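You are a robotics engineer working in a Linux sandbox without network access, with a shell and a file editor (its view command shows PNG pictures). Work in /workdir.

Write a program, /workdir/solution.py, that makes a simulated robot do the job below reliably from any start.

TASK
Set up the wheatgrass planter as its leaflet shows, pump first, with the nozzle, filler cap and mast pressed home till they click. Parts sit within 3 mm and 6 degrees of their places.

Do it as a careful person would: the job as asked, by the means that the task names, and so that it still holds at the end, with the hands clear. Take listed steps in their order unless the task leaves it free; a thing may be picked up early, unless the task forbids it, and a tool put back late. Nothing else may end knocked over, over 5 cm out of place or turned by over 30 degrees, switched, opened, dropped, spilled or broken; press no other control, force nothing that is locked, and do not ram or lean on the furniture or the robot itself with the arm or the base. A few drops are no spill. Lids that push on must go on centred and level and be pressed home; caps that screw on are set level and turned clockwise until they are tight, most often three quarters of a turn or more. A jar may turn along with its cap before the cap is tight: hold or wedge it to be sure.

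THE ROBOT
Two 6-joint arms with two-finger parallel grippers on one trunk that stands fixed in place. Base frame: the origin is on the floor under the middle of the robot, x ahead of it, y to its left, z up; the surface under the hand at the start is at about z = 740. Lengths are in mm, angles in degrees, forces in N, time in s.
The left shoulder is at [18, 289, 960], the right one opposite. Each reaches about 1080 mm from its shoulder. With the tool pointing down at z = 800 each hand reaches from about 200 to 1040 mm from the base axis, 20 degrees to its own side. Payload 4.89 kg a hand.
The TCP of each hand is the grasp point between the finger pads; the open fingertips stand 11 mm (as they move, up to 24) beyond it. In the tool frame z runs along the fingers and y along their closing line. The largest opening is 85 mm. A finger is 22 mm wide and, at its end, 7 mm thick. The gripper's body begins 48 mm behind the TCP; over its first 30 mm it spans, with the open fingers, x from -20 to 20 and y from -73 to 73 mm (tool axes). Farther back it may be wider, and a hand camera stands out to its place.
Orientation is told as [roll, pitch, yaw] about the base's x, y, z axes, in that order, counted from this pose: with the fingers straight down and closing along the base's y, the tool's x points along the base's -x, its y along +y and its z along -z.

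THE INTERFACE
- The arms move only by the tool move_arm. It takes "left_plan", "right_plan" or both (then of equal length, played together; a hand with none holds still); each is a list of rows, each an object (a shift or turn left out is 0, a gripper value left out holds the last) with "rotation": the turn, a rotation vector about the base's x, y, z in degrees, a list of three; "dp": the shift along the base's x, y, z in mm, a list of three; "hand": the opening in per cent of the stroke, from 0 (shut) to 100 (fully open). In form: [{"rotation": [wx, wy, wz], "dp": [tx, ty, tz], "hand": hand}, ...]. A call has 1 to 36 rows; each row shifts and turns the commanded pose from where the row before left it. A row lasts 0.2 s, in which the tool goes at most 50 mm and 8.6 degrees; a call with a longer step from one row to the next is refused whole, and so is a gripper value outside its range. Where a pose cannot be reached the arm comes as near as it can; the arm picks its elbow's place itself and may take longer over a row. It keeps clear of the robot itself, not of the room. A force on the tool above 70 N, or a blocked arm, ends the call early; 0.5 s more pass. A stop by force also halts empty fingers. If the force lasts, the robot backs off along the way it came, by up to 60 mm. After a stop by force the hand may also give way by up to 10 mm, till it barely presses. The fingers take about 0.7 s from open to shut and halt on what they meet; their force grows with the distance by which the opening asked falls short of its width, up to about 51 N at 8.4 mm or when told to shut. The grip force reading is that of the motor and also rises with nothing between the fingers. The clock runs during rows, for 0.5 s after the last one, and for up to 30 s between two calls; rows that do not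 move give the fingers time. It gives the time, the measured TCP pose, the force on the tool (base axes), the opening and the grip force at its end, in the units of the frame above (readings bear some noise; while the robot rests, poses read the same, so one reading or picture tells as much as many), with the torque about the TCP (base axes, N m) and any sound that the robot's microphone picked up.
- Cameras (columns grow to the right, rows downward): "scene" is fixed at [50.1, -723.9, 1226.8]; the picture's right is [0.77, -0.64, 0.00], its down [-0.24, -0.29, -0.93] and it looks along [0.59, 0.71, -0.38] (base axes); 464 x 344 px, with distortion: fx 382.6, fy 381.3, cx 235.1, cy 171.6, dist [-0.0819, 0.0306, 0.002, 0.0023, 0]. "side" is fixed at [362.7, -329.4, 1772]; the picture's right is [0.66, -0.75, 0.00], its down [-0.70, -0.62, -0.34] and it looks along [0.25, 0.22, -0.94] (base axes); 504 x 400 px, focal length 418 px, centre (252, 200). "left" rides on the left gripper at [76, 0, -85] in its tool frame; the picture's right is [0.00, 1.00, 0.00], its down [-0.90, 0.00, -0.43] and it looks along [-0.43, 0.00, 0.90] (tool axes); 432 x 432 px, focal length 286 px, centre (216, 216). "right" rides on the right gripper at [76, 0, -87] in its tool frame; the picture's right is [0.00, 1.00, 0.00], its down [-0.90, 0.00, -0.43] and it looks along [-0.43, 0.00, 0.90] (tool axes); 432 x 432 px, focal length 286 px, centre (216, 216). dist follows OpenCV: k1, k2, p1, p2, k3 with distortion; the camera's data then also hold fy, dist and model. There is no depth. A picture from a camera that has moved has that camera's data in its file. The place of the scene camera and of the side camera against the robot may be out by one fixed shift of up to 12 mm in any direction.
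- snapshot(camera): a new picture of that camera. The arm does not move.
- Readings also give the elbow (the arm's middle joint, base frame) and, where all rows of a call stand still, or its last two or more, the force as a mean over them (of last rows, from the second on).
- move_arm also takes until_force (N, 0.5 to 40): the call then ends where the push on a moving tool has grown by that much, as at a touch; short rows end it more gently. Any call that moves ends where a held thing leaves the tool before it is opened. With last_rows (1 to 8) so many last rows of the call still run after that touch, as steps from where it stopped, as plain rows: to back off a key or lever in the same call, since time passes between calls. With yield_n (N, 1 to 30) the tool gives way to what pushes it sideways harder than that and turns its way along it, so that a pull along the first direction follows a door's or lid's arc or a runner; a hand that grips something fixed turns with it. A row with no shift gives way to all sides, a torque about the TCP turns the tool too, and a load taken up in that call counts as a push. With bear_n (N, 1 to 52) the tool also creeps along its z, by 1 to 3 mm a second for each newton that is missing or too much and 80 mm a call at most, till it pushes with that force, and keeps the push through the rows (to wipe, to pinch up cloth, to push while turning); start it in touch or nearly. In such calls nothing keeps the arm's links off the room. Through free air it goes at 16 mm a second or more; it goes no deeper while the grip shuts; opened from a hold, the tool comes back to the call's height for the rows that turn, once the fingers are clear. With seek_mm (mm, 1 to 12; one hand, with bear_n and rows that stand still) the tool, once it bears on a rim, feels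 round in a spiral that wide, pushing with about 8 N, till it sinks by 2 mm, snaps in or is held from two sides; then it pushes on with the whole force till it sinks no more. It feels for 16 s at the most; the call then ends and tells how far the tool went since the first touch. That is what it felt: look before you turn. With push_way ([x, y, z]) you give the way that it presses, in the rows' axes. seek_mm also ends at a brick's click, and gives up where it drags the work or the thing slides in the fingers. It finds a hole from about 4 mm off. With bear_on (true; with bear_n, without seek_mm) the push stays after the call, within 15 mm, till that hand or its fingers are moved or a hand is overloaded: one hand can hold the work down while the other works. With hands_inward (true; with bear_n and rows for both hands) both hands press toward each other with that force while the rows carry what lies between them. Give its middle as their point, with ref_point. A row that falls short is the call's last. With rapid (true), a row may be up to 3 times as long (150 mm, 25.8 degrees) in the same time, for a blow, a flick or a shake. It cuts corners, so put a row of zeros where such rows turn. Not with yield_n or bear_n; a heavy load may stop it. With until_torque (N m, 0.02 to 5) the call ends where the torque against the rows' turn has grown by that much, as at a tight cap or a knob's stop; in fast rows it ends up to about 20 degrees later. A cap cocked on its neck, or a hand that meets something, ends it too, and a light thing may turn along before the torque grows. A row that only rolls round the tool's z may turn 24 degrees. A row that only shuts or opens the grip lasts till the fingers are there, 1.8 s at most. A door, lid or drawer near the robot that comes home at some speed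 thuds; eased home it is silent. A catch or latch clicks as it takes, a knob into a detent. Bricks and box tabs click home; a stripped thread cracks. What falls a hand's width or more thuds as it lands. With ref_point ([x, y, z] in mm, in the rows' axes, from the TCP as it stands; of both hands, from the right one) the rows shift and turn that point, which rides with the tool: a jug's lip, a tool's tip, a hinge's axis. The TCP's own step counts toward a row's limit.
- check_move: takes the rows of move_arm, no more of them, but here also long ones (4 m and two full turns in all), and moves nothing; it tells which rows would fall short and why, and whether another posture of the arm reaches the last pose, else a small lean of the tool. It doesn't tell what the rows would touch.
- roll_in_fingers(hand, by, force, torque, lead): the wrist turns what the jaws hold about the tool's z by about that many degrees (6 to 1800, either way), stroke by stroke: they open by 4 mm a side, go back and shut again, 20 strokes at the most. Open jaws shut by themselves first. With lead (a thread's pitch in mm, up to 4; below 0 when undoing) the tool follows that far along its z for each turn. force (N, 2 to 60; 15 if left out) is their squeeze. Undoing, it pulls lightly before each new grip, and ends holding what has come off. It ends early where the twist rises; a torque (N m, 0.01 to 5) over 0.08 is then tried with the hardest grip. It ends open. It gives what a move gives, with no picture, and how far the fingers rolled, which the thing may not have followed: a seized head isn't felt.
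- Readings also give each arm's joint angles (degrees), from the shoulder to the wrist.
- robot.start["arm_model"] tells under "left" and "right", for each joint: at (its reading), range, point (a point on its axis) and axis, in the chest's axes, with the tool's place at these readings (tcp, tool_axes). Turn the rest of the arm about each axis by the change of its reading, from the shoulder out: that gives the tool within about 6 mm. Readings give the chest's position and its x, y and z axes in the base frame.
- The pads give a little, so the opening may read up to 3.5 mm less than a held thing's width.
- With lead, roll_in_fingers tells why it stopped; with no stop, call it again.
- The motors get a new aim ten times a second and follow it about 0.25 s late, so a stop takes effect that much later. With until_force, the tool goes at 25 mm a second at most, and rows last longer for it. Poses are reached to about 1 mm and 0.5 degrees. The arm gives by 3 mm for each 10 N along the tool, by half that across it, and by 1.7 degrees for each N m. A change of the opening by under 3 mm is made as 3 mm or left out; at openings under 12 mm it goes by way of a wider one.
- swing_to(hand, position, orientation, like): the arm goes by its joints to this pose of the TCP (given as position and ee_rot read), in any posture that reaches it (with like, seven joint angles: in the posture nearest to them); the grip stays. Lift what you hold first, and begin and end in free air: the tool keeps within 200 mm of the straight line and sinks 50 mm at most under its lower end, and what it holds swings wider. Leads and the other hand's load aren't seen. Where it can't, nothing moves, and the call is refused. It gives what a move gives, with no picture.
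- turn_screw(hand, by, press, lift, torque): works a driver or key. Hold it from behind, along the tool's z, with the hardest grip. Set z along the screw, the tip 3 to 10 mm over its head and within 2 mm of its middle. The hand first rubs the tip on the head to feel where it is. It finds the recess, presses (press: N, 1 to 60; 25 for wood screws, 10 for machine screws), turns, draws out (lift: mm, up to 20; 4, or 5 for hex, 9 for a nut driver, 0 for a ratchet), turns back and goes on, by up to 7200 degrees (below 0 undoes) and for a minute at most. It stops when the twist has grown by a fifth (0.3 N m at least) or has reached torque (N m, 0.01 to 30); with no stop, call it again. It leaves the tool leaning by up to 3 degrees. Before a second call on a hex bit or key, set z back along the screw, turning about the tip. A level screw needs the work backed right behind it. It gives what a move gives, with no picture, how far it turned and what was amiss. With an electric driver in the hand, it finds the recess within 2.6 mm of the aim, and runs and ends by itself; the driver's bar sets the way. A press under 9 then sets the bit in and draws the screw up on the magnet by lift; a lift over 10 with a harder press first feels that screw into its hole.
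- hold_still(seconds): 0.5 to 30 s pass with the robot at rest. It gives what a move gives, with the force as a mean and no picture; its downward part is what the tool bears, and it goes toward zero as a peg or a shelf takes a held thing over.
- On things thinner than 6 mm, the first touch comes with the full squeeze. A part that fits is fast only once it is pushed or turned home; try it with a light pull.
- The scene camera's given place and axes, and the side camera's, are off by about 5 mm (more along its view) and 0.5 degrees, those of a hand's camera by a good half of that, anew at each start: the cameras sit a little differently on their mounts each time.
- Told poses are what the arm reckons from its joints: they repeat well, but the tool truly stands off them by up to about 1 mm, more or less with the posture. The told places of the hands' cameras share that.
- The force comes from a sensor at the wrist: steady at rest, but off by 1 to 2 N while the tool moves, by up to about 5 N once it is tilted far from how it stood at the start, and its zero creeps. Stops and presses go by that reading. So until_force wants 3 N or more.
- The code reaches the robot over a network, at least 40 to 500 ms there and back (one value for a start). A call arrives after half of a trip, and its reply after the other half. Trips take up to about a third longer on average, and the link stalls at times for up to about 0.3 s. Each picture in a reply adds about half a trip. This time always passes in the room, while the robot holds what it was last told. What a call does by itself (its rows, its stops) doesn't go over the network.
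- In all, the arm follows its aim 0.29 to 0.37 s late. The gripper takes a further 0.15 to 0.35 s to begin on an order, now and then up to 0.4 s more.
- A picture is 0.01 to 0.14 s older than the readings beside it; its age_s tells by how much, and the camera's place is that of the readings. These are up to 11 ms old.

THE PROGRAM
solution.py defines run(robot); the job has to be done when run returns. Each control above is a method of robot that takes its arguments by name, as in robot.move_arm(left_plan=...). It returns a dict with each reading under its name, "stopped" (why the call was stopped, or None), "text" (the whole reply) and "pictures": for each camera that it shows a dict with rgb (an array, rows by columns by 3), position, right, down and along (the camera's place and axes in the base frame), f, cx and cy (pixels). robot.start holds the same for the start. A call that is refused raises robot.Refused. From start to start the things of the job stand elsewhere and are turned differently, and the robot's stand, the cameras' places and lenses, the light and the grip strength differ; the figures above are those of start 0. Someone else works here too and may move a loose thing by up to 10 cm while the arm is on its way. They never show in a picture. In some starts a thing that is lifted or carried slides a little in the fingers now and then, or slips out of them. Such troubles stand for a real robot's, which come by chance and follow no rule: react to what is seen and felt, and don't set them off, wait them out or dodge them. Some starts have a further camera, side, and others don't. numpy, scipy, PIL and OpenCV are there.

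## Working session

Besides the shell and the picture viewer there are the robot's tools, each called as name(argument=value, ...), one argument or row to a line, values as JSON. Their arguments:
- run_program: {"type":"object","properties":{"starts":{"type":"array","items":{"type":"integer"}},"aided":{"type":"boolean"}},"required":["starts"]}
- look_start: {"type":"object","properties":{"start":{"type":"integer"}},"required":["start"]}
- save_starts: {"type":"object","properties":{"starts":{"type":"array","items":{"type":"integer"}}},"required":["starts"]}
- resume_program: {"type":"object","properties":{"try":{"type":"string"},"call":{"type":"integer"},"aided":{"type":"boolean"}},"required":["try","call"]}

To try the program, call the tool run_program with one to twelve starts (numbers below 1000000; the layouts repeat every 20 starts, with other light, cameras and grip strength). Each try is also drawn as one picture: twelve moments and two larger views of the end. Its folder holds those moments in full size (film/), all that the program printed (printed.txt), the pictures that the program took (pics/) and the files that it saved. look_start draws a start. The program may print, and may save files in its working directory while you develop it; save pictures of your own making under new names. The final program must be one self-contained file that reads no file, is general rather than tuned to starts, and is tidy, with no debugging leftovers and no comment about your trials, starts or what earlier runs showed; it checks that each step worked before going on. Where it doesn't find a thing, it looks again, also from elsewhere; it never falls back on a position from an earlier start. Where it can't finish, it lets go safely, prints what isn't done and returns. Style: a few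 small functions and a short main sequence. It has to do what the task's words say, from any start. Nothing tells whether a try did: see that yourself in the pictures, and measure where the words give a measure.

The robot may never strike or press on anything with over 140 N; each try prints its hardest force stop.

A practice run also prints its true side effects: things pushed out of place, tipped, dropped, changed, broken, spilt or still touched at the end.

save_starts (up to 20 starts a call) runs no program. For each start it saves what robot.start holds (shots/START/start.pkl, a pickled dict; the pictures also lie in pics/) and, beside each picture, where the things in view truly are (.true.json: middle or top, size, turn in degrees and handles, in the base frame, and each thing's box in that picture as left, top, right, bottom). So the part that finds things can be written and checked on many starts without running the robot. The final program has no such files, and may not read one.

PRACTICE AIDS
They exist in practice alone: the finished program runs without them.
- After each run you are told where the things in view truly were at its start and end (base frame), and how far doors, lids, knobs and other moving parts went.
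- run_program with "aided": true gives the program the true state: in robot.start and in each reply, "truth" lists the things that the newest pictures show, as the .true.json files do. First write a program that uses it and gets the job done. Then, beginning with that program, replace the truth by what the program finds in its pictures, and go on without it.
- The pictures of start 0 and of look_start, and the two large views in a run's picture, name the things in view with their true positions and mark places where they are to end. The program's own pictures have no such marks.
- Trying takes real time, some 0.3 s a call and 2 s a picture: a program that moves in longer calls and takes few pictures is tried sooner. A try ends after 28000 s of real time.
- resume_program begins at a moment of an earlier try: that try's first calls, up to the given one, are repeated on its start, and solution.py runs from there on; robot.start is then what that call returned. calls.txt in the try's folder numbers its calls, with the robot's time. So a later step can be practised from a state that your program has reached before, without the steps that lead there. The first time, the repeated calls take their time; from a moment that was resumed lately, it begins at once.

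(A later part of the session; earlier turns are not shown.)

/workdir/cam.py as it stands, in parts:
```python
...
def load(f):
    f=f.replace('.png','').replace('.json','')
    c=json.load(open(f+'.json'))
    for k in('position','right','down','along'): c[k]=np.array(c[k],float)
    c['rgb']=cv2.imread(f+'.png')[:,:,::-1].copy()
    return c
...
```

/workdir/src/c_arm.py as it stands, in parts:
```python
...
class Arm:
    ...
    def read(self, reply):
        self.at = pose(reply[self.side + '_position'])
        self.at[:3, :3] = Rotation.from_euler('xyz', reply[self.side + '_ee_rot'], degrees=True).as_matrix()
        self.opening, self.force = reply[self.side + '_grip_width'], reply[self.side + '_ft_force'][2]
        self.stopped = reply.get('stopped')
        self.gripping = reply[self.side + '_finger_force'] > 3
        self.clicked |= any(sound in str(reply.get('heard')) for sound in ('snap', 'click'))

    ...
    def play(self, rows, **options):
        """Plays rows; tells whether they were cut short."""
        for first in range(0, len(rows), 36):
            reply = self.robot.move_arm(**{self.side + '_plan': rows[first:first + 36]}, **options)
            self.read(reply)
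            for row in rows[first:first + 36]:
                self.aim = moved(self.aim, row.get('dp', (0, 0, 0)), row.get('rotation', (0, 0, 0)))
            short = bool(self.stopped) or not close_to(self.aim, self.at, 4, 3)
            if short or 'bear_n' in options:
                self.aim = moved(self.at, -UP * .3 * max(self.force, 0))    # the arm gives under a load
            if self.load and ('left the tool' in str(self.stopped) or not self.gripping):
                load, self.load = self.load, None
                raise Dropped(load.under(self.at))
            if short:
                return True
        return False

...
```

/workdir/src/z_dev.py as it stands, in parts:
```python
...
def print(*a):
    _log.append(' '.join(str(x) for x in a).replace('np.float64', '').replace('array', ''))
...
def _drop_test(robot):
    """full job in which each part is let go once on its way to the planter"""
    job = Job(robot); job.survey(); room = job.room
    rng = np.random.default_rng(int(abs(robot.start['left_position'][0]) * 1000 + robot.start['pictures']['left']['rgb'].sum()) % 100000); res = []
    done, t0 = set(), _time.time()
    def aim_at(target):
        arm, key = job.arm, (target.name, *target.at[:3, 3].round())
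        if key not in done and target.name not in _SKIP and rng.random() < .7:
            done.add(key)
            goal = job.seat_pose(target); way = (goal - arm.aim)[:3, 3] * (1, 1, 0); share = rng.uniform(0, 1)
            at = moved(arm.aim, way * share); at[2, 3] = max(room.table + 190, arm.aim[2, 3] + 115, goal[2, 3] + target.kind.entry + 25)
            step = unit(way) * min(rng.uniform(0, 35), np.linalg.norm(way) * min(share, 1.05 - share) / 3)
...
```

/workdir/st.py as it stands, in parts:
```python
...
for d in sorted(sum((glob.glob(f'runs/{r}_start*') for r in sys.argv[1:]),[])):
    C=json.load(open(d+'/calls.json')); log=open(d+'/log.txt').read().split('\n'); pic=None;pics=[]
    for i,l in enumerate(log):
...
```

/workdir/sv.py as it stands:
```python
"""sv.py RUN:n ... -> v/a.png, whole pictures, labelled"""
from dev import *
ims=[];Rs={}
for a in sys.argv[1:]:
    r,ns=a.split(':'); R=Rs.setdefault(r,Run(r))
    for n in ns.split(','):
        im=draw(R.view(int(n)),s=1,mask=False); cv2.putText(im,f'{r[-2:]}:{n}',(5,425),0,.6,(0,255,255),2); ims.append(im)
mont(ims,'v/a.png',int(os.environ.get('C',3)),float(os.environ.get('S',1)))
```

run_program(
  starts=[28,29,31,32,33,34,35,36],
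  aided=true,
)

```text
start 28: the program ran to its end; ended at 3617 s after 1194 calls; force stops 0; side effects: none; picture: runs/030_start28/film.png
truly, at the start (base frame, mm): black water pump middle [446.0, -208.0, 759.0], turned 22.0 degrees; teal planter deck middle [733.0, 7.0, 755.0], turned -92.0 degrees; black net pot middle [670.0, -185.0, 761.0], turned -80.0 degrees; brown seed pod middle [460.0, -137.0, 764.0], turned -80.0 degrees; clear dome middle [520.0, 193.0, 757.0], turned 134.0 degrees; black net pot middle [808.0, -355.0, 761.0], turned 26.0 degrees; brown seed pod middle [784.0, -196.0, 764.0], turned -109.0 degrees; clear dome middle [488.0, 300.0, 757.0], turned 18.0 degrees; black net pot middle [474.0, -277.0, 761.0], turned -102.0 degrees; brown seed pod middle [468.0, -359.0, 764.0], turned 16.0 degrees; clear dome middle [367.0, 221.0, 757.0], turned 162.0 degrees; black net pot middle [658.0, -341.0, 761.0], turned 9.0 degrees; brown seed pod middle [537.0, -182.0, 764.0], turned -32.0 degrees; clear dome middle [418.0, -8.0, 757.0], turned -71.0 degrees; red level float middle [779.0, -285.0, 767.0], turned 12.0 degrees; white lamp hood middle [825.0, 284.0, 750.0], turned 179.0 degrees
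truly, at the end (base frame, mm): 
  spot mast [((0.72), ([804., 352., 740.]), 0), ((0.64), ([744., 352., 740.]), 0), ((0.64), ([784., 352., 740.]), 0), ((0.43), ([637., 161., 822.]), 90)]
result drops 9 failed pump:139 pot:604 pod:988 | calls 1194 real 8267 s

start 29: the program ran to its end; ended at 2554 s after 805 calls; force stops 0; side effects: none; picture: runs/030_start29/film.png
truly, at the start (base frame, mm): black water pump middle [859.0, -207.0, 759.0], turned -3.0 degrees; teal planter deck middle [740.0, 50.0, 755.0], turned -90.0 degrees; black net pot middle [436.0, -146.0, 761.0], turned 121.0 degrees; brown seed pod middle [388.0, -232.0, 764.0], turned -63.0 degrees; clear dome middle [398.0, -69.0, 757.0], turned 88.0 degrees; black net pot middle [660.0, -168.0, 761.0], turned -39.0 degrees; brown seed pod middle [697.0, -295.0, 764.0], turned -106.0 degrees; clear dome middle [526.0, 298.0, 757.0], turned 147.0 degrees; black net pot middle [907.0, -281.0, 761.0], turned -82.0 degrees; brown seed pod middle [475.0, -222.0, 764.0], turned -65.0 degrees; clear dome middle [419.0, 86.0, 757.0], turned -83.0 degrees; black net pot middle [564.0, -248.0, 761.0], turned 84.0 degrees; brown seed pod middle [810.0, -263.0, 764.0], turned 89.0 degrees; clear dome middle [316.0, 158.0, 757.0], turned -4.0 degrees; red level float middle [670.0, -247.0, 767.0], turned -37.0 degrees; white lamp hood middle [776.0, 346.0, 750.0], turned 180.0 degrees
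truly, at the end (base frame, mm): black water pump middle [356.0, 19.0, 753.0], turned 91.0 degrees; teal planter deck middle [576.0, 49.0, 817.0], turned -90.0 degrees; black net pot middle [590.0, 80.0, 801.0], turned 122.0 degrees; brown seed pod middle [589.0, 17.0, 807.0], turned -64.0 degrees; clear dome middle [133.0, -151.0, 63.0], turned -16.0 degrees; black net pot middle [589.0, 17.0, 801.0], turned -30.0 degrees; brown seed pod middle [654.0, -288.0, 752.0], turned -79.0 degrees; clear dome middle [590.0, 80.0, 830.0], turned -167.0 degrees; black net pot middle [590.0, -48.0, 801.0], turned -80.0 degrees; brown seed pod middle [590.0, 80.0, 807.0], turned -64.0 degrees; clear dome middle [590.0, -48.0, 830.0], turned -83.0 degrees; black net pot middle [451.0, -311.0, 761.0], turned -56.0 degrees; brown seed pod middle [589.0, -48.0, 807.0], turned 49.0 degrees; clear dome middle [590.0, 17.0, 830.0], turned 26.0 degrees; red level float middle [545.0, -16.0, 799.0], turned -101.0 degrees; white lamp hood middle [611.0, 50.0, 920.0], turned -90.0 degrees
  seated 1.00 [-0.2  0.9]
result drops 8 failed pump:141 pot:401 | calls 805 real 6263 s

start 31: the program ran to its end; ended at 3300 s after 1000 calls; force stops 0; side effects: none; picture: runs/030_start31/film.png
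truly, at the start (base frame, mm): black water pump middle [791.0, -96.0, 759.0], turned -34.0 degrees; teal planter deck middle [775.0, 188.0, 755.0], turned -89.0 degrees; black net pot middle [461.0, -36.0, 761.0], turned -18.0 degrees; brown seed pod middle [663.0, -205.0, 764.0], turned -40.0 degrees; clear dome middle [406.0, 140.0, 757.0], turned 167.0 degrees; black net pot middle [579.0, -52.0, 761.0], turned -16.0 degrees; brown seed pod middle [785.0, 1.0, 764.0], turned -101.0 degrees; clear dome middle [496.0, 170.0, 757.0], turned -156.0 degrees; black net pot middle [478.0, 57.0, 761.0], turned -119.0 degrees; brown seed pod middle [534.0, -140.0, 764.0], turned 113.0 degrees; clear dome middle [534.0, 441.0, 757.0], turned -19.0 degrees; black net pot middle [789.0, -168.0, 761.0], turned 172.0 degrees; brown seed pod middle [710.0, -48.0, 764.0], turned -84.0 degrees; clear dome middle [411.0, 294.0, 757.0], turned -25.0 degrees; red level float middle [549.0, -206.0, 767.0], turned -137.0 degrees; white lamp hood middle [805.0, 446.0, 750.0], turned 180.0 degrees
truly, at the end (base frame, mm): black water pump middle [602.0, 149.0, 764.0], turned 90.0 degrees; teal planter deck middle [625.0, 149.0, 817.0], turned -90.0 degrees; black net pot middle [638.0, 117.0, 801.0], turned 9.0 degrees; brown seed pod middle [637.0, 116.0, 807.0], turned -120.0 degrees; clear dome middle [640.0, 54.0, 830.0], turned 167.0 degrees; black net pot middle [639.0, 53.0, 801.0], turned 114.0 degrees; brown seed pod middle [639.0, 246.0, 807.0], turned 134.0 degrees; clear dome middle [638.0, 117.0, 830.0], turned -92.0 degrees; black net pot middle [638.0, 245.0, 801.0], turned -58.0 degrees; brown seed pod middle [639.0, 54.0, 807.0], turned 43.0 degrees; clear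 dome middle [640.0, 181.0, 830.0], turned -64.0 degrees; black net pot middle [639.0, 181.0, 801.0], turned 66.0 degrees; brown seed pod middle [639.0, 182.0, 807.0], turned 129.0 degrees; clear dome middle [415.0, 242.0, 761.0], turned 150.0 degrees; red level float middle [549.0, -206.0, 767.0], turned -137.0 degrees; white lamp hood middle [805.0, 446.0, 750.0], turned 180.0 degrees
  spot dome [((0.84), ([424., 257., 761.]), 90), ((0.52), ([402., 247., 761.]), 90), ((0.29), ([578., 256., 831.]), 90)]
result drops 11 failed nozzle:231 | calls 1000 real 7730 s

start 32: the program ran to its end; ended at 2953 s after 1027 calls; force stops 0; side effects: none; picture: runs/030_start32/film.png
truly, at the start (base frame, mm): black water pump middle [895.0, -187.0, 759.0], turned -40.0 degrees; teal planter deck middle [784.0, 93.0, 755.0], turned -89.0 degrees; black net pot middle [429.0, -220.0, 761.0], turned 83.0 degrees; brown seed pod middle [701.0, -253.0, 764.0], turned -152.0 degrees; clear dome middle [618.0, 311.0, 757.0], turned -40.0 degrees; black net pot middle [467.0, 138.0, 761.0], turned -36.0 degrees; brown seed pod middle [746.0, -167.0, 764.0], turned -34.0 degrees; clear dome middle [476.0, 288.0, 757.0], turned 73.0 degrees; black net pot middle [830.0, -170.0, 761.0], turned 171.0 degrees; brown seed pod middle [512.0, -82.0, 764.0], turned -119.0 degrees; clear dome middle [518.0, 45.0, 757.0], turned -45.0 degrees; black net pot middle [440.0, -32.0, 761.0], turned 64.0 degrees; brown seed pod middle [519.0, -274.0, 764.0], turned -131.0 degrees; clear dome middle [431.0, 398.0, 757.0], turned -6.0 degrees; red level float middle [639.0, -229.0, 767.0], turned 31.0 degrees; white lamp hood middle [819.0, 392.0, 750.0], turned 179.0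 degrees
truly, at the end (base frame, mm): black water pump middle [602.0, 101.0, 764.0], turned -90.0 degrees; teal planter deck middle [626.0, 100.0, 817.0], turned -90.0 degrees; black net pot middle [640.0, 5.0, 801.0], turned 81.0 degrees; brown seed pod middle [641.0, 5.0, 807.0], turned -51.0 degrees; clear dome middle [640.0, 67.0, 830.0], turned 90.0 degrees; black net pot middle [641.0, 196.0, 801.0], turned 47.0 degrees; brown seed pod middle [641.0, 68.0, 807.0], turned -29.0 degrees; clear dome middle [640.0, 4.0, 830.0], turned 74.0 degrees; black net pot middle [640.0, 131.0, 801.0], turned -16.0 degrees; brown seed pod middle [640.0, 196.0, 807.0], turned 19.0 degrees; clear dome middle [640.0, 131.0, 830.0], turned -59.0 degrees; black net pot middle [641.0, 67.0, 801.0], turned 63.0 degrees; brown seed pod middle [641.0, 131.0, 807.0], turned -107.0 degrees; clear dome middle [641.0, 197.0, 830.0], turned -4.0 degrees; red level float middle [595.0, 37.0, 799.0], turned 25.0 degrees; white lamp hood middle [661.0, 100.0, 920.0], turned -90.0 degrees
  seated 0.93 [0.8 0.7]
result drops 13 failed | calls 1027 real 5621 s

start 33: the program ran to its end; ended at 3299 s after 996 calls; force stops 0; side effects: none; picture: runs/030_start33/film.png
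truly, at the start (base frame, mm): black water pump middle [707.0, -203.0, 759.0], turned -112.0 degrees; teal planter deck middle [799.0, 79.0, 755.0], turned -93.0 degrees; black net pot middle [661.0, -115.0, 761.0], turned -19.0 degrees; brown seed pod middle [813.0, -109.0, 764.0], turned 120.0 degrees; clear dome middle [394.0, 270.0, 757.0], turned -77.0 degrees; black net pot middle [481.0, 6.0, 761.0], turned 160.0 degrees; brown seed pod middle [443.0, -64.0, 764.0], turned -153.0 degrees; clear dome middle [418.0, 100.0, 757.0], turned -83.0 degrees; black net pot middle [487.0, 83.0, 761.0], turned 80.0 degrees; brown seed pod middle [729.0, -131.0, 764.0], turned 162.0 degrees; clear dome middle [574.0, 292.0, 757.0], turned -135.0 degrees; black net pot middle [583.0, -118.0, 761.0], turned 128.0 degrees; brown seed pod middle [806.0, -261.0, 764.0], turned -114.0 degrees; clear dome middle [523.0, 393.0, 757.0], turned 2.0 degrees; red level float middle [799.0, -170.0, 767.0], turned 74.0 degrees; white lamp hood middle [887.0, 320.0, 750.0], turned 179.0 degrees
truly, at the end (base frame, mm): black water pump middle [358.0, -173.0, 753.0], turned 149.0 degrees; teal planter deck middle [630.0, 102.0, 817.0], turned -90.0 degrees; black net pot middle [645.0, 69.0, 801.0], turned -16.0 degrees; brown seed pod middle [645.0, 196.0, 807.0], turned 30.0 degrees; clear dome middle [646.0, 69.0, 830.0], turned -125.0 degrees; black net pot middle [644.0, 133.0, 801.0], turned -39.0 degrees; brown seed pod middle [646.0, 69.0, 807.0], turned -156.0 degrees; clear dome middle [644.0, 5.0, 830.0], turned -83.0 degrees; black net pot middle [644.0, 197.0, 801.0], turned 76.0 degrees; brown seed pod middle [643.0, 6.0, 807.0], turned 122.0 degrees; clear dome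 middle [644.0, 134.0, 830.0], turned 87.0 degrees; black net pot middle [643.0, 5.0, 801.0], turned 90.0 degrees; brown seed pod middle [645.0, 134.0, 807.0], turned -171.0 degrees; clear dome middle [645.0, 197.0, 830.0], turned 21.0 degrees; red level float middle [599.0, 37.0, 799.0], turned 81.0 degrees; white lamp hood middle [887.0, 320.0, 750.0], turned 179.0 degrees
  spot mast [((0.66), ([783., 367., 752.]), 90), ((0.63), ([ 624., -316.,  740.]), 0), ((0.58), ([824., 373., 740.]), 0), ((0.36), ([698., 261., 817.]), 90)]
result drops 10 failed pump:141 cap:876 | calls 996 real 7927 s

start 34: the program ran to its end; ended at 2096 s after 863 calls; force stops 0; side effects: none; picture: runs/030_start34/film.png
truly, at the start (base frame, mm): black water pump middle [1008.0, -220.0, 759.0], turned 53.0 degrees; teal planter deck middle [828.0, 105.0, 755.0], turned -91.0 degrees; black net pot middle [519.0, 182.0, 761.0], turned 83.0 degrees; brown seed pod middle [616.0, -99.0, 764.0], turned 8.0 degrees; clear dome middle [426.0, 142.0, 757.0], turned -62.0 degrees; black net pot middle [480.0, -95.0, 761.0], turned 144.0 degrees; brown seed pod middle [570.0, -266.0, 764.0], turned -16.0 degrees; clear dome middle [804.0, 340.0, 757.0], turned -88.0 degrees; black net pot middle [566.0, -27.0, 761.0], turned -112.0 degrees; brown seed pod middle [788.0, -207.0, 764.0], turned 66.0 degrees; clear dome middle [844.0, 278.0, 757.0], turned 2.0 degrees; black net pot middle [588.0, -199.0, 761.0], turned -2.0 degrees; brown seed pod middle [888.0, -107.0, 764.0], turned -122.0 degrees; clear dome middle [431.0, 283.0, 757.0], turned 103.0 degrees; red level float middle [695.0, -190.0, 767.0], turned 90.0 degrees; white lamp hood middle [957.0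, 377.0, 750.0], turned 175.0 degrees
truly, at the end (base frame, mm): 
  seated 1.00 [-0.2  0.5]
result drops 9 failed pump:137 pod:679 | calls 863 real 3941 s

start 35: the program ran to its end; ended at 2712 s after 851 calls; force stops 0; side effects: none; picture: runs/030_start35/film.png
truly, at the start (base frame, mm): black water pump middle [685.0, -183.0, 759.0], turned 102.0 degrees; teal planter deck middle [801.0, 127.0, 755.0], turned -83.0 degrees; black net pot middle [414.0, 223.0, 761.0], turned 42.0 degrees; brown seed pod middle [515.0, 16.0, 764.0], turned 148.0 degrees; clear dome middle [643.0, 403.0, 757.0], turned -56.0 degrees; black net pot middle [448.0, 31.0, 761.0], turned -86.0 degrees; brown seed pod middle [341.0, 23.0, 764.0], turned -7.0 degrees; clear dome middle [504.0, 242.0, 757.0], turned 169.0 degrees; black net pot middle [621.0, -51.0, 761.0], turned -156.0 degrees; brown seed pod middle [529.0, -107.0, 764.0], turned -98.0 degrees; clear dome middle [543.0, 357.0, 757.0], turned 1.0 degrees; black net pot middle [848.0, -194.0, 761.0], turned 60.0 degrees; brown seed pod middle [500.0, 89.0, 764.0], turned -147.0 degrees; clear dome middle [446.0, 385.0, 757.0], turned 160.0 degrees; red level float middle [487.0, -169.0, 767.0], turned -133.0 degrees; white lamp hood middle [817.0, 429.0, 750.0], turned -180.0 degrees
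truly, at the end (base frame, mm): black water pump middle [687.0, -148.0, 753.0], turned -119.0 degrees; teal planter deck middle [625.0, 151.0, 817.0], turned -90.0 degrees; black net pot middle [639.0, 247.0, 801.0], turned 24.0 degrees; brown seed pod middle [640.0, 55.0, 807.0], turned 149.0 degrees; clear dome middle [639.0, 247.0, 830.0], turned -11.0 degrees; black net pot middle [640.0, 119.0, 801.0], turned -86.0 degrees; brown seed pod middle [639.0, 183.0, 807.0], turned -21.0 degrees; clear dome middle [640.0, 55.0, 830.0], turned 169.0 degrees; black net pot middle [639.0, 55.0, 801.0], turned -78.0 degrees; brown seed pod middle [639.0, 247.0, 807.0], turned 65.0 degrees; clear dome middle [640.0, 120.0, 830.0], turned 67.0 degrees; black net pot middle [640.0, 182.0, 801.0], turned 125.0 degrees; brown seed pod middle [639.0, 120.0, 807.0], turned -127.0 degrees; clear dome middle [639.0, 182.0, 830.0], turned 116.0 degrees; red level float middle [594.0, 86.0, 799.0], turned -129.0 degrees; white lamp hood middle [661.0, 150.0, 920.0], turned -90.0 degrees
  seated 1.00 [-0.4  0. ]
result drops 12 failed pump:216 | calls 851 real 6002 s

start 36: the program ran to its end; ended at 1610 s after 545 calls; force stops 0; side effects: none; picture: runs/030_start36/film.png
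truly, at the start (base frame, mm): black water pump middle [807.0, -278.0, 759.0], turned 51.0 degrees; teal planter deck middle [745.0, 57.0, 755.0], turned -87.0 degrees; black net pot middle [434.0, 78.0, 761.0], turned 109.0 degrees; brown seed pod middle [553.0, -128.0, 764.0], turned -84.0 degrees; clear dome middle [514.0, 238.0, 757.0], turned -143.0 degrees; black net pot middle [500.0, -284.0, 761.0], turned 60.0 degrees; brown seed pod middle [732.0, -221.0, 764.0], turned -98.0 degrees; clear dome middle [522.0, 327.0, 757.0], turned -141.0 degrees; black net pot middle [429.0, -136.0, 761.0], turned 177.0 degrees; brown seed pod middle [512.0, -198.0, 764.0], turned -40.0 degrees; clear dome middle [373.0, 213.0, 757.0], turned 163.0 degrees; black net pot middle [410.0, -11.0, 761.0], turned 101.0 degrees; brown seed pod middle [689.0, -343.0, 764.0], turned -2.0 degrees; clear dome middle [596.0, 253.0, 757.0], turned -177.0 degrees; red level float middle [620.0, -170.0, 767.0], turned 47.0 degrees; white lamp hood middle [760.0, 339.0, 750.0], turned -180.0 degrees
truly, at the end (base frame, mm): black water pump middle [363.0, -314.0, 753.0], turned -150.0 degrees; teal planter deck middle [574.0, 51.0, 817.0], turned -89.0 degrees; black net pot middle [588.0, 83.0, 801.0], turned 105.0 degrees; brown seed pod middle [587.0, 83.0, 807.0], turned -172.0 degrees; clear dome middle [589.0, 19.0, 830.0], turned 167.0 degrees; black net pot middle [589.0, -46.0, 801.0], turned 56.0 degrees; brown seed pod middle [588.0, 19.0, 807.0], turned -98.0 degrees; clear dome middle [588.0, 82.0, 830.0], turned -96.0 degrees; black net pot middle [587.0, 147.0, 801.0], turned 159.0 degrees; brown seed pod middle [587.0, 146.0, 807.0], turned -33.0 degrees; clear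 dome middle [588.0, -47.0, 830.0], turned 165.0 degrees; black net pot middle [589.0, 20.0, 801.0], turned 103.0 degrees; brown seed pod middle [589.0, -47.0, 807.0], turned 39.0 degrees; clear dome middle [436.0, 291.0, 757.0], turned -175.0 degrees; red level float middle [620.0, -170.0, 767.0], turned 47.0 degrees; white lamp hood middle [760.0, 339.0, 750.0], turned -180.0 degrees
  FAILED the left arm did not get where it was sent
result drops 9 failed pump:141 dome:530 float:534 cap:538 mast:544 | calls 545 real 4316 s
```

```bash
cd /workdir; W=900 P='^pump.*FAILED' python3 fl.py 030_start28 030_start29 030_start35 030_start36; W=1300 P='^(?!pump).*FAILED' python3 fl.py 030_start28 030_start29 030_start31 030_start33 030_start34 030_start36
```

```text
== 030_start28 pump (-24, 0, 5) plan .12 lean 0|cl@45 1.09 [. .9] 0|dropped at [479. -139. 895]|spot@54 .95 [456 -128 749], 86 (.66 [443 -81 749], 86 (.24 [450 -106 740], 0 (.12 [557 -135 744], 0|spot@54 .84 [483 -212 771], 140 (.3 [478 -246 771], 140 (.33 [594 -104 744], 0|##|plan 1.21 lean 10|cl@57 .68 [.5 -.3] 140|aside 1.30 [367. -198. 758] 90 40|[62 heard None; stopped stopped in row 7 (right hand): the held thing left the tool; ]|dropped at [479. -212. 848]|spot@66 .93 [478 -182 753], 90 (.62 [496 -200 753], 90 (.54 [461 -201 753], 90 (.28 [548 -83 757], 90|##|plan 1.55 lean 30|cl@70 .86 [. 1.2] 90|asi ..... 26. 753] 90 0|spot@125 .87 [371 -127 753], 90 (.43 [354 -101 753], 90 (.37 [344 -121 758], 90 (.42 [519 -38 775], 140|##|plan 1.12 lean 0|cl@128 .88 [-.4 .5] 90|aside 1.20 [371. -113. 753] 90 0|spot@139 .89 [371 -111 753], 90 (.48 [340 -110 753], 90 (.42 [518 28 775], 140|##|FAILED too many attempts
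== 030_start29 pump (-24, 0, 5) plan .74 lean 8|cl@46 .85 [-.3 .4] 0|dropped at [582. 24. 893]|spot@55 .21 [653 -136 753], 90 (.13 [453 -112 740], 0 (.12 [665 -119 771], 140 (.94 [586 72 756], 90|##|plan 2.04 lean 0|cl@60 .88 [.8 .4] 90|aside 3.13 [439. -5. 752] 90 0|spot@71 1.0 [438 -4 753], 90 (.55 [460 -24 753], 90 (.42 [580 -65 757], 90|##|plan 1.21 lean 0|cl@74 1.04 [-.2 -.5] 90|aside 1.25 [437. -1. 753] 90 0|spot@85 1.07 [437 -10 753], 90 (.51 [455 8 753], 90 (.38 [582 -72 757], 90|##|plan 1.10 lean 0|cl@88 1.03 [-. -.4] 90|aside 1.34 [353. 8. 752] 90 0|spot@99 .98 [354 9 753], 90 (.61 [378 12 753], 90 ..... 116 1.0 [.4 -.7] 90|aside 1.18 [36. 33. 753] 90 1|spot@127 1.0 [360 33 753], 90 (.49 [361 1 753], 90 (.12 [427 -120 771], 140|##|plan 1.15 lean 0|cl@130 .98 [.3 -.9] 90|aside 1.28 [373. 2. 753] 90 1|spot@141 1.01 [373 19 753], 90 (.33 [347 33 753], 90 (.13 [345 8 758], 90|##|FAILED too many attempts
== 030_start35 pump (-24, 0, 5) plan .42 lean 0|cl@45 .97 [-.4 .3] 0|dropped at [672. -136. 895]|spot@54 .83 [658 -50 753], 90 (.43 [662 -19 753], 90 (.34 [580 -267 758], 90|##|plan 2.12 lean 30|cl@58 .76 [-.2 .7] 90|grip failed [.7 .9 .1]|spot@68 .62 [659 -49 753], 90 (.3 [650 -27 771], 140 (.43 [586 41 757], 90|plan 4.14 lean 0|cl@71 .62 [-39.5 -1.9] 90|plan 2.24 lean 30|cl@75 .62 [.1 .1] 90|grip failed [1.4 1.4 .8]|spot@89 .77 [658 -47 753], 90 (.45 [646 -21 753], 90 (.23 [633 -43 758], 90 (.4 [592 41 757], 90|plan 3.63 lean 30|cl@93 .82 [-.2 -.2] 90|aside 2.23 [702. -66. 761] 93 0|spot@104 .9 [703 -62 75 .....  [579 31 762], 90|spot@201 1.01 [699 -146 753], 90 (.53 [787 337 740], 0 (.36 [672 -150 758], 90 (.2 [643 44 775], 140|##|plan 1.14 lean 0|cl@205 1.0 [.1 .3] 90|aside 1.28 [701. -157. 753] 90 1|spot@216 .92 [702 -157 753], 90 (.52 [565 -312 758], 90 (.49 [578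 -258 740], 0|##|FAILED too many attempts
== 030_start36 pump (-24, 0, 5) plan .24 lean 0|cl@45 1.02 [-.3 .3] 0|dropped at [589. 4. 895]|spot@54 .33 [583 -112 739], 0 (.26 [524 -159 739], 0 (.91 [595 -12 756], 90|##|plan 3.05 lean 15|cl@58 .97 [-.5 -1. ] 90|aside 3.37 [579. -6. 754] 78 0|spot@70 .18 [437 105 757], 90 (.1 [440 126 771], 140 (.94 [577 -2 756], 90|##|plan 1.89 lean 10|cl@73 .8 [-.1 .3] 90|aside 1.43 [373. -22. 752] 90 10|spot@85 .93 [372 -218 752], 90 (.54 [511 -287 752], 90 (.34 [345 -201 752], 90|##|plan 1.10 lean 0|cl@88 .96 [-.3 -.1] 90|aside 1.12 [373. -219. 752] 90 1|spot@99 .99 [373 -218 752], 90 (.58 [509 -289 752], 90 (.43 [34 .....  0|cl@116 .94 [-.1 -1.1] 90|aside 1.14 [366. -208. 752] 90 0|spot@127 .96 [366 -207 752], 90 (.6 [513 -289 752], 90 (.43 [364 -229 757], 90|##|plan 1.13 lean 0|cl@130 .96 [-.1 -.1] 90|aside 1.30 [354. -298. 752] 90 0|spot@141 .94 [353 -297 752], 90 (.56 [372 -318 752], 90|##|FAILED too many attempts
== 030_start28 pot (14, 96, 40) plan 1.65 lean 37|cl@301 .48 [7.4 -.4] 72|plan 1.45 lean 37|cl@305 .54 [-6.1 .8] 72|grip failed [-.5 .3 .8]|spot@314 .48 [736 193 740], 0 (.36 [800 225 740], 0|spot@314 .36 [730 194 783], 180 (.47 [648 40 822], 72|spot@322 .57 [721 172 752], 72 (.72 [604 -60 822], 72|plan 1.60 lean 0|cl@325 .63 [.2 -1.2] 72|[329 heard None; stopped stopped in row 1 (right hand): the held thing left the tool; ]|aside 2.22 [718. -39. 752] 72 0|spot@340 .35 [730 -62 783], 180 (.37 [640 -37 822], 72|spot@348 .65 [721 172 752], 72 (.56 [720 212 752], 72 (.49 [640 23 822], 72|##|plan 1.71 lean 30|cl@353 .56 [-.4 .2] 72|spot@357 .39 [736 193 740], 0 (.41 [812 226 740], 0|spot@357 .26 [730 193 783], 180 (.43 [647 41 822], 72|spot@365 .5 [721 172 752], 72 (.36 [721 213 752], 72 (.41 [642 24 822], 72|spot@387 .67 [717 -46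 752], 72 (.59 [796 508 752], 72 (.57 [763  .....  752], 72 (.41 [639 37 822], 72|plan 1.69 lean 40|cl@580 .87 [.3 -.4] 180|grip failed [.8 .4 .4]|spot@589 .86 [708 38 783], 180 (.49 [716 210 752], 72 (.44 [688 35 752], 72 (.4 [641 25 822], 72|plan 1.71 lean 0|cl@592 .88 [-.3 -.1] 180|plan 1.71 lean 0|cl@595 .87 [-.1 -. ] 180|plan 1.71 lean 0|cl@598 .87 [-.1 -. ] 180|plan 1.71 lean 0|cl@601 .86 [-.1 . ] 180|plan 1.71 lean 0|cl@604 .87 [-. -0] 180|FAILED the pot could not be taken
== 030_start28 pod (14, 32, 43) plan 1.40 lean 1|cl@691 .84 [-.2 .1] 86|aside .75 [339. -161. 753] 90 5|spot@702 .86 [335 -170 749], 86 (.79 [391 -122 749], 86 (.67 [381 -154 749], 86|##|plan .63 lean 36|cl@705 .8 [-.4 .4] 86|grip failed [-.1 -.2 23.2]|spot@712 .88 [335 -169 749], 86 (.77 [391 -122 749], 86 (.66 [381 -154 749], 86|plan .65 lean 41|cl@715 .86 [-.3 -.1] 86|grip failed [.1 -.2 5.2]|spot@722 .87 [394 -121 749], 86 (.85 [335 -170 749], 86 (.68 [381 -154 749], 86|plan .76 lean 31|cl@725 .83 [.4 -. ] 86|grip failed [.4 .4 23.2]|spot@732 .83 [393 -121 749], 86 (.8 [335 -169 749], 86 (.57 [373 -77 749], 86 (.09 [553 -107 810], 0|spot@732 .8 [335 -170 749], 86 (.54 [380 -155 749], 86 (.15 [357 -160 740], 0 (.12 [528 -133 810], 0|plan 1.12 lean 1|cl@734 .83 [-.4 -. ] 86|aside .78 [339. -281. 753] 90 5|spot@745 .93 [338 -281 749], 86 (.69 [379 -254 749], 86 (.28 [ .....  (.59 [378 -75 749], 86 (.19 [361 -86 749], 86 (.08 [523 -132 810], 0|plan 1.16 lean 1|cl@972 .8 [.3 -. ] 86|grip failed [.1 .5 21.5]|spot@979 .85 [393 -121 749], 86 (.6 [378 -75 749], 86 (.17 [381 -102 740], 0 (.06 [528 -133 810], 0|plan 1.16 lean 1|cl@981 .82 [.5 -.1] 86|grip failed [-.7 -.5 2.1]|spot@988 .83 [393 -121 749], 86 (.55 [379 -75 749], 86 (.29 [344 -99 749], 86 (.07 [550 -132 810], 0|FAILED the pod could not be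 taken
== 030_start29 pot (14, 96, 40) plan 1.44 lean 38|cl@218 .45 [-2.6 6.4] 72|plan 1.20 lean 8|cl@220 .4 [-7.1 12.5] 180|spot@224 .44 [545 -142 752], 72 (.37 [512 -132 752], 72 (.17 [541 -97 752], 72 (.3 [587 -46 822], 72|spot@232 .45 [507 -126 752], 72 (.31 [529 -126 783], 180 (.13 [543 -94 752], 72 (.43 [641 72 822], 72|spot@254 .56 [543 -144 752], 72 (.54 [359 19 783], 180 (.38 [507 -127 752], 72 (.43 [620 58 822], 72|spot@276 .64 [543 -144 752], 72 (.47 [506 -129 752], 72 (.32 [541 -103 752], 72 (.44 [622 50 822], 72|plan 1.52 lean 0|cl@278 .75 [.2 -.1] 72|aside 1.25 [519. -171. 752] 72 0|[282 heard None; stopped stopped in row 29 (right hand): the held thing left the tool; ]|dropped at [522. -177. 857]|spot@290 .53 [515 -166 752], 72 (.44 [481 -144 752], 72 (.39 [473 -164 752], 72 (.28 [574 -51 822], 72|spot@298 .71 [512 -172 752], 72 (.56 [473 -165 752], 72 (.27 [49 .....  72 (.4 [514 -139 752], 72 (.32 [494 -136 783], 180 (.42 [640 73 822], 72|##|plan 1.40 lean 38|cl@373 .76 [.6 -.3] 72|aside 1.06 [54. -19. 763] 90 20|spot@385 .91 [537 -182 752], 72 (.38 [560 -173 783], 180 (.29 [565 -359 752], 72 (.33 [578 -98 822], 72|##|plan .71 lean 30|cl@388 .79 [-.2 .6] 72|aside .31 [45. -311. 740] 0 42|spot@401 .97 [450 -312 740], 0 (.73 [476 -314 752], 72 (.52 [460 -289 752], 72|##|FAILED too many attempts
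== 030_start31 nozzle (-24, 0, 33) plan .07 lean 0|cl@83 1.0 [-. 1.5] 0|dropped at [812. -5. 899]|spot@92 1.0 [812 -58 740], 0|##|plan .07 lean 0|cl@95 .95 [.8 .7] 180|aside 1.67 [39. -181. 763] 180 0|spot@107 1.0 [388 -183 740], 0|##|plan .00 lean 0|cl@110 .97 [-. 0] 0|h.56|t1.|push False [.9 1.2 1. ]|top press False [.6 .7 7.6]|top press False [.9 .2 7.6]|spot@139 -.05 [729 126 750], 84 (-.05 [732 151 750], 84 (.97 [602 149 780], 0|##|plan .11 lean 0|cl@144 .85 [.6 .3] 0|h.72|t11.2|push False [1.5 .1 4.3]|top press False [1.1 . 8.9]|top press False [.9 -.7 9. ]|spot@172 .0 [732 50 740], 0 (.95 [601 147 780], 0|##|plan .11 lean 0|cl@175 .87 [1.1 -.1] 180|aside 1.52 [36. 29. 762] 180 0|spot@186 .99 [360 26 740], 0|##|plan .00 lean 0|cl@189 .97 [. -.1] 0|h.64|t11.4|push False [1. -.1 11.4]|top press False [1. -.7 8.9]|top press False [1.5 -1. 8.8]|spot@217 .92 [602 149 780], 0|##|plan .11 lean 0|cl@220 .9 [1.1 -.3] 180|aside 1.56 [51. 269. 762] 180 0|spot@231 1.0 [508 268 740], 0|##|FAILED too many attempts
== 030_start33 cap (-32, 64, 62) plan .12 lean 0|cl@728 .8 [.8 -.5] 0|dropped at [737. -57. 895]|seated .82 [-1. 1.1]|seated .85 [.4 .6]|seated .84 [.7 .5]|seated .91 [-. .1]|seated .97 [1.8 .5]|spot@741 .23 [874 -112 749], 64 (.23 [873 -88 749], 64 (.16 [882 -150 740], 0 (.27 [614 68 819], 64|spot@749 .08 [766 330 749], 64 (.33 [635 189 810], 0|spot@771 .77 [716 465 740], 0 (.3 [800 -373 740], 0 (.1 [577 -448 763], 180 (.18 [676 107 810], 0|##|plan .51 lean 0|cl@774 .71 [-8. 7.1] 64|aside 1.85 [711. 378. 749] 64 0|spot@786 .89 [716 373 740], 0 (.07 [674 230 810], 0|##|plan .19 lean 0|cl@789 .84 [.2 -.2] 0|grip failed [-. -.8 1.8]|spot@799 .73 [715 380 753], 90 (.58 [720 357 749], 64 (.03 [650 201 819], 64|plan 1.70 lean 15|cl@803 .7 [-.7 -.8] 90|aside .99 [45. 326. 753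] 90 15|spot@815 .67 [453 325 753], 90 (.54 [461 306 749], 64 (.36 [441 308 753], 90|##|plan .68 lean ..... 0|##|plan .65 lean 40|cl@833 .62 [.5 -.3] 90|aside .80 [433. 168. 753] 90 40|spot@846 .7 [433 168 753], 90 (.46 [409 161 753], 90|##|plan .65 lean 40|cl@849 .68 [.4 -. ] 90|aside .76 [42. 176. 753] 90 40|spot@861 .68 [421 177 753], 90 (.56 [430 158 749], 64 (.42 [409 160 753], 90|##|plan .68 lean 40|cl@864 .65 [-.2 .5] 90|aside .84 [433. 48. 754] 90 40|spot@876 .71 [434 48 753], 90 (.42 [410 40 753], 90|##|FAILED too many attempts
== 030_start34 pod (14, 96, 43) spot@584 .13 [568 164 750], 86 (.12 [616 -32 750], 86 (.09 [568 197 750], 86 (.39 [659 92 810], 0|spot@606 .35 [352 456 750], 86 (.27 [406 457 750], 86 (.26 [260 179 750], 86 (.21 [671 80 810], 0|spot@627 .32 [309 -9 750], 86 (.32 [261 -9 750], 86 (.27 [392 457 750], 86 (.17 [656 85 810], 0|SETBACK the pod is not to be seen|##|spot@636 .14 [616 -31 750], 86 (.1 [567 222 750], 86 (.1 [616 -8 750], 86 (.37 [659 92 810], 0|spot@658 .33 [259 167 750], 86 (.27 [306 174 750], 86 (.27 [259 194 750], 86 (.22 [715 36 820], 86|spot@679 .32 [310 -9 750], 86 (.3 [300 13 740], 0 (.29 [261 -15 750], 86 (.21 [744 94 810], 0|FAILED the pod is not to be seen
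== 030_start36 dome (14, 96, 73) plan 1.27 lean 35|cl@519 .8 [-. -.7] 180|aside 1.03 [36. 151. 760] 90 55|SETBACK the left arm did not get where it was sent|aside .90 [406. 268. 760] 90 55|##|FAILED the left arm did not get where it was sent
== 030_start36 float (-32, -64, 32) SETBACK the left arm did not get where it was sent|##|FAILED the left arm did not get where it was sent
== 030_start36 cap (-32, 64, 62) SETBACK the left arm did not get where it was sent|##|FAILED the left arm did not get where it was sent
== 030_start36 mast (69, 0, 27.5) plan .00 lean 0|blocked [427. 291. 798]|SETBACK the left arm did not get where it was sent|##|plan .00 lean 0|blocked [427. 291. 798]|FAILED the left arm did not get where it was sent|result drops 9 failed pump:141 dome:530 float:534 cap:538 mast:544|
```

```bash
cd /workdir && cat > cs.py <<'E'
"""cs.py RUN a-b ... : calls"""
import json,sys,glob,re
C=json.load(open(glob.glob(f'runs/{sys.argv[1]}*')[0]+'/calls.json'))
for a in sys.argv[2:]:
    lo,hi=map(int,(a.split('-')*2)[:2])
    for c in C[lo-1:hi]:
        k=[k for k in c['kw'] if 'plan' in k]
        if not k or c['name']!='move_arm': print(c['n'],c['name']); continue
        s=k[0][:-5]; f=lambda v:' '.join('%.0f'%x for x in v)
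        print(c['n'],s[0],*['%s=%s'%(k[:7],v) for k,v in c['kw'].items()],'dp',f(c['dp'][0]),'| at',f(c[s+'_position']),'rot',f(c[s+'_ee_rot']),'w %.1f f %.0f'%(c[s+'_grip_width'],c[s+'_finger_force']),'J',f(c[s+'_joint angles']),'|',re.sub(r'; the commanded.*|\(\w+ hand\)','',str(c.get('stopped') or ''))[:150])
E
python3 cs.py 030_start28 306-310 582-585 706-708 716-718 726-728 973-975; echo; python3 cs.py 030_start36 520-531
```

```text
306 l left_pl=2 dp -3 1 0 | at 725 211 820 rot -0 -37 -90 w 62.4 f 0 J -6 39 0 94 128 53 -98 | 
307 l left_pl=12 until_f=5 dp 0 0 -46 | at 726 211 775 rot -0 -37 -90 w 62.4 f 0 J -6 44 0 94 133 53 -98 | 
308 l left_pl=1 dp 0 0 0 | at 726 211 775 rot -0 -37 -90 w 42.4 f 1 J -6 44 0 94 133 53 -98 | 
309 l left_pl=1 dp 0 0 0 | at 725 211 775 rot -0 -37 -90 w 62.4 f 0 J -6 44 0 94 133 53 -98 | 
310 l left_pl=2 dp 0 0 46 | at 725 211 821 rot -0 -37 -90 w 62.4 f 0 J -6 39 0 94 128 53 -98 | 
582 l left_pl=10 until_f=5 dp 0 0 -37 | at 717 45 784 rot 0 40 40 w 42.4 f 0 J 10 59 0 54 86 60 43 | 
583 l left_pl=1 dp 0 0 0 | at 717 45 784 rot 0 40 40 w 30.8 f 37 J 10 59 0 54 86 60 43 | 
584 l left_pl=1 dp 0 0 0 | at 717 45 784 rot 0 40 40 w 42.4 f 0 J 10 59 0 54 86 60 43 | 
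585 l left_pl=2 dp 0 0 37 | at 717 45 822 rot 0 40 40 w 42.4 f 0 J 10 57 0 53 82 61 43 | 
706 r right_p=1 dp 0 -1 0 | at 371 -155 804 rot -0 36 22 w 40.0 f 0 J 22 25 0 112 101 90 -0 | 
707 r right_p=10 until_f=5 dp 0 0 -37 | at 371 -155 790 rot 0 36 22 w 40.0 f 0 J 22 27 0 112 103 90 -0 | stopped in row 6 : the force on the tool changed by as much as was asked
708 r right_p=1 dp 0 0 14 | at 371 -154 804 rot -0 36 22 w 40.0 f 0 J 22 25 0 112 101 90 -0 | 
716 r right_p=1 dp -0 -0 0 | at 358 -161 804 rot 0 41 22 w 37.9 f 0 J 21 26 0 111 96 90 -1 | 
717 r right_p=10 until_f=5 dp 0 0 -37 | at 358 -160 772 rot 0 41 22 w 37.9 f 0 J 22 30 0 112 101 90 -1 | stopped in row 10 : the force on the tool changed by as much as was asked
718 r right_p=2 dp 0 0 32 | at 357 -160 804 rot 0 41 22 w 38.4 f 0 J 22 26 0 111 96 90 -0 | 
726 r right_p=1 dp 0 -0 0 | at 385 -100 805 rot -0 -31 -66 w 37.9 f 0 J 42 24 0 121 133 119 112 | 
727 r right_p=10 until_f=5 dp 0 0 -37 | at 385 -100 791 rot -0 -31 -66 w 37.9 f 0 J 42 25 0 121 135 119 112 | stopped in row 6 : the force on the tool changed by as much as was asked
728 r right_p=1 dp 0 0 14 | at 385 -100 804 rot -0 -31 -66 w 37.9 f 0 J 42 24 0 121 133 119 112 | 
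973 r right_p=1 dp 0 -0 0 | at 388 -108 803 rot -0 1 113 w 37.6 f 0 J 27 16 0 130 146 91 -86 | 
974 r right_p=9 until_f=5 dp 0 0 -35 | at 388 -108 789 rot 0 1 113 w 37.6 f 1 J 27 18 0 131 148 91 -87 | stopped in row 6 : the force on the tool changed by as much as was asked
975 r right_p=1 dp 0 0 14 | at 388 -108 803 rot -0 1 113 w 37.6 f 0 J 27 16 0 130 146 91 -86 | 

520 l left_pl=1 dp -0 -1 0 | at 576 292 810 rot -0 -35 0 w 58.0 f 0 J -1 29 0 138 201 90 -0 | 
521 l left_pl=10 until_f=5 dp 0 0 -40 | at 577 291 770 rot -0 -35 0 w 58.0 f 0 J -1 36 0 137 208 90 -0 | 
522 l left_pl=1 dp 0 0 0 | at 577 291 770 rot -0 -35 0 w 42.0 f 16 J -1 36 0 137 208 90 -0 | 
523 check_move
524 l left_pl=36 dp -217 -114 24 | at 427 291 794 rot -0 -35 0 w 42.0 f 17 J -1 32 0 160 227 89 -1 | 
525 check_move
526 l left_pl=27 dp -24 -24 40 | at 427 291 799 rot -0 -35 0 w 41.7 f 16 J -1 30 0 160 225 89 -1 | 
527 l left_pl=16 until_f=5 dp 0 0 -60 | at 427 291 770 rot -0 -35 0 w 41.7 f 17 J -1 41 0 159 235 89 -1 | stopped in row 10 : the force on the tool changed by as much as was asked
528 l left_pl=1 dp 0 0 0 | at 427 291 770 rot -0 -35 0 w 55.9 f 0 J -1 41 0 159 235 89 -1 | 
529 l left_pl=7 dp 0 0 209 | at 427 291 796 rot -0 -35 0 w 55.9 f 0 J -1 31 0 160 226 89 -1 | 
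530 l left_pl=22 dp 136 -391 183 | at 427 291 798 rot -0 -35 0 w 85.2 f 0 J -1 31 0 160 225 89 -1 | 
531 l left_pl=7 dp 0 0 181 | at 427 291 798 rot -0 -35 0 w 85.2 f 0 J -1 31 0 160 225 89 -1 | 
```

```bash
cd /workdir && C=4 python3 sv.py 030_start28:305,325,580,705 030_start31:95,110 030_start33:774,789 030_start34:578,580 030_start35:58,75
```

```text
(no output)
```

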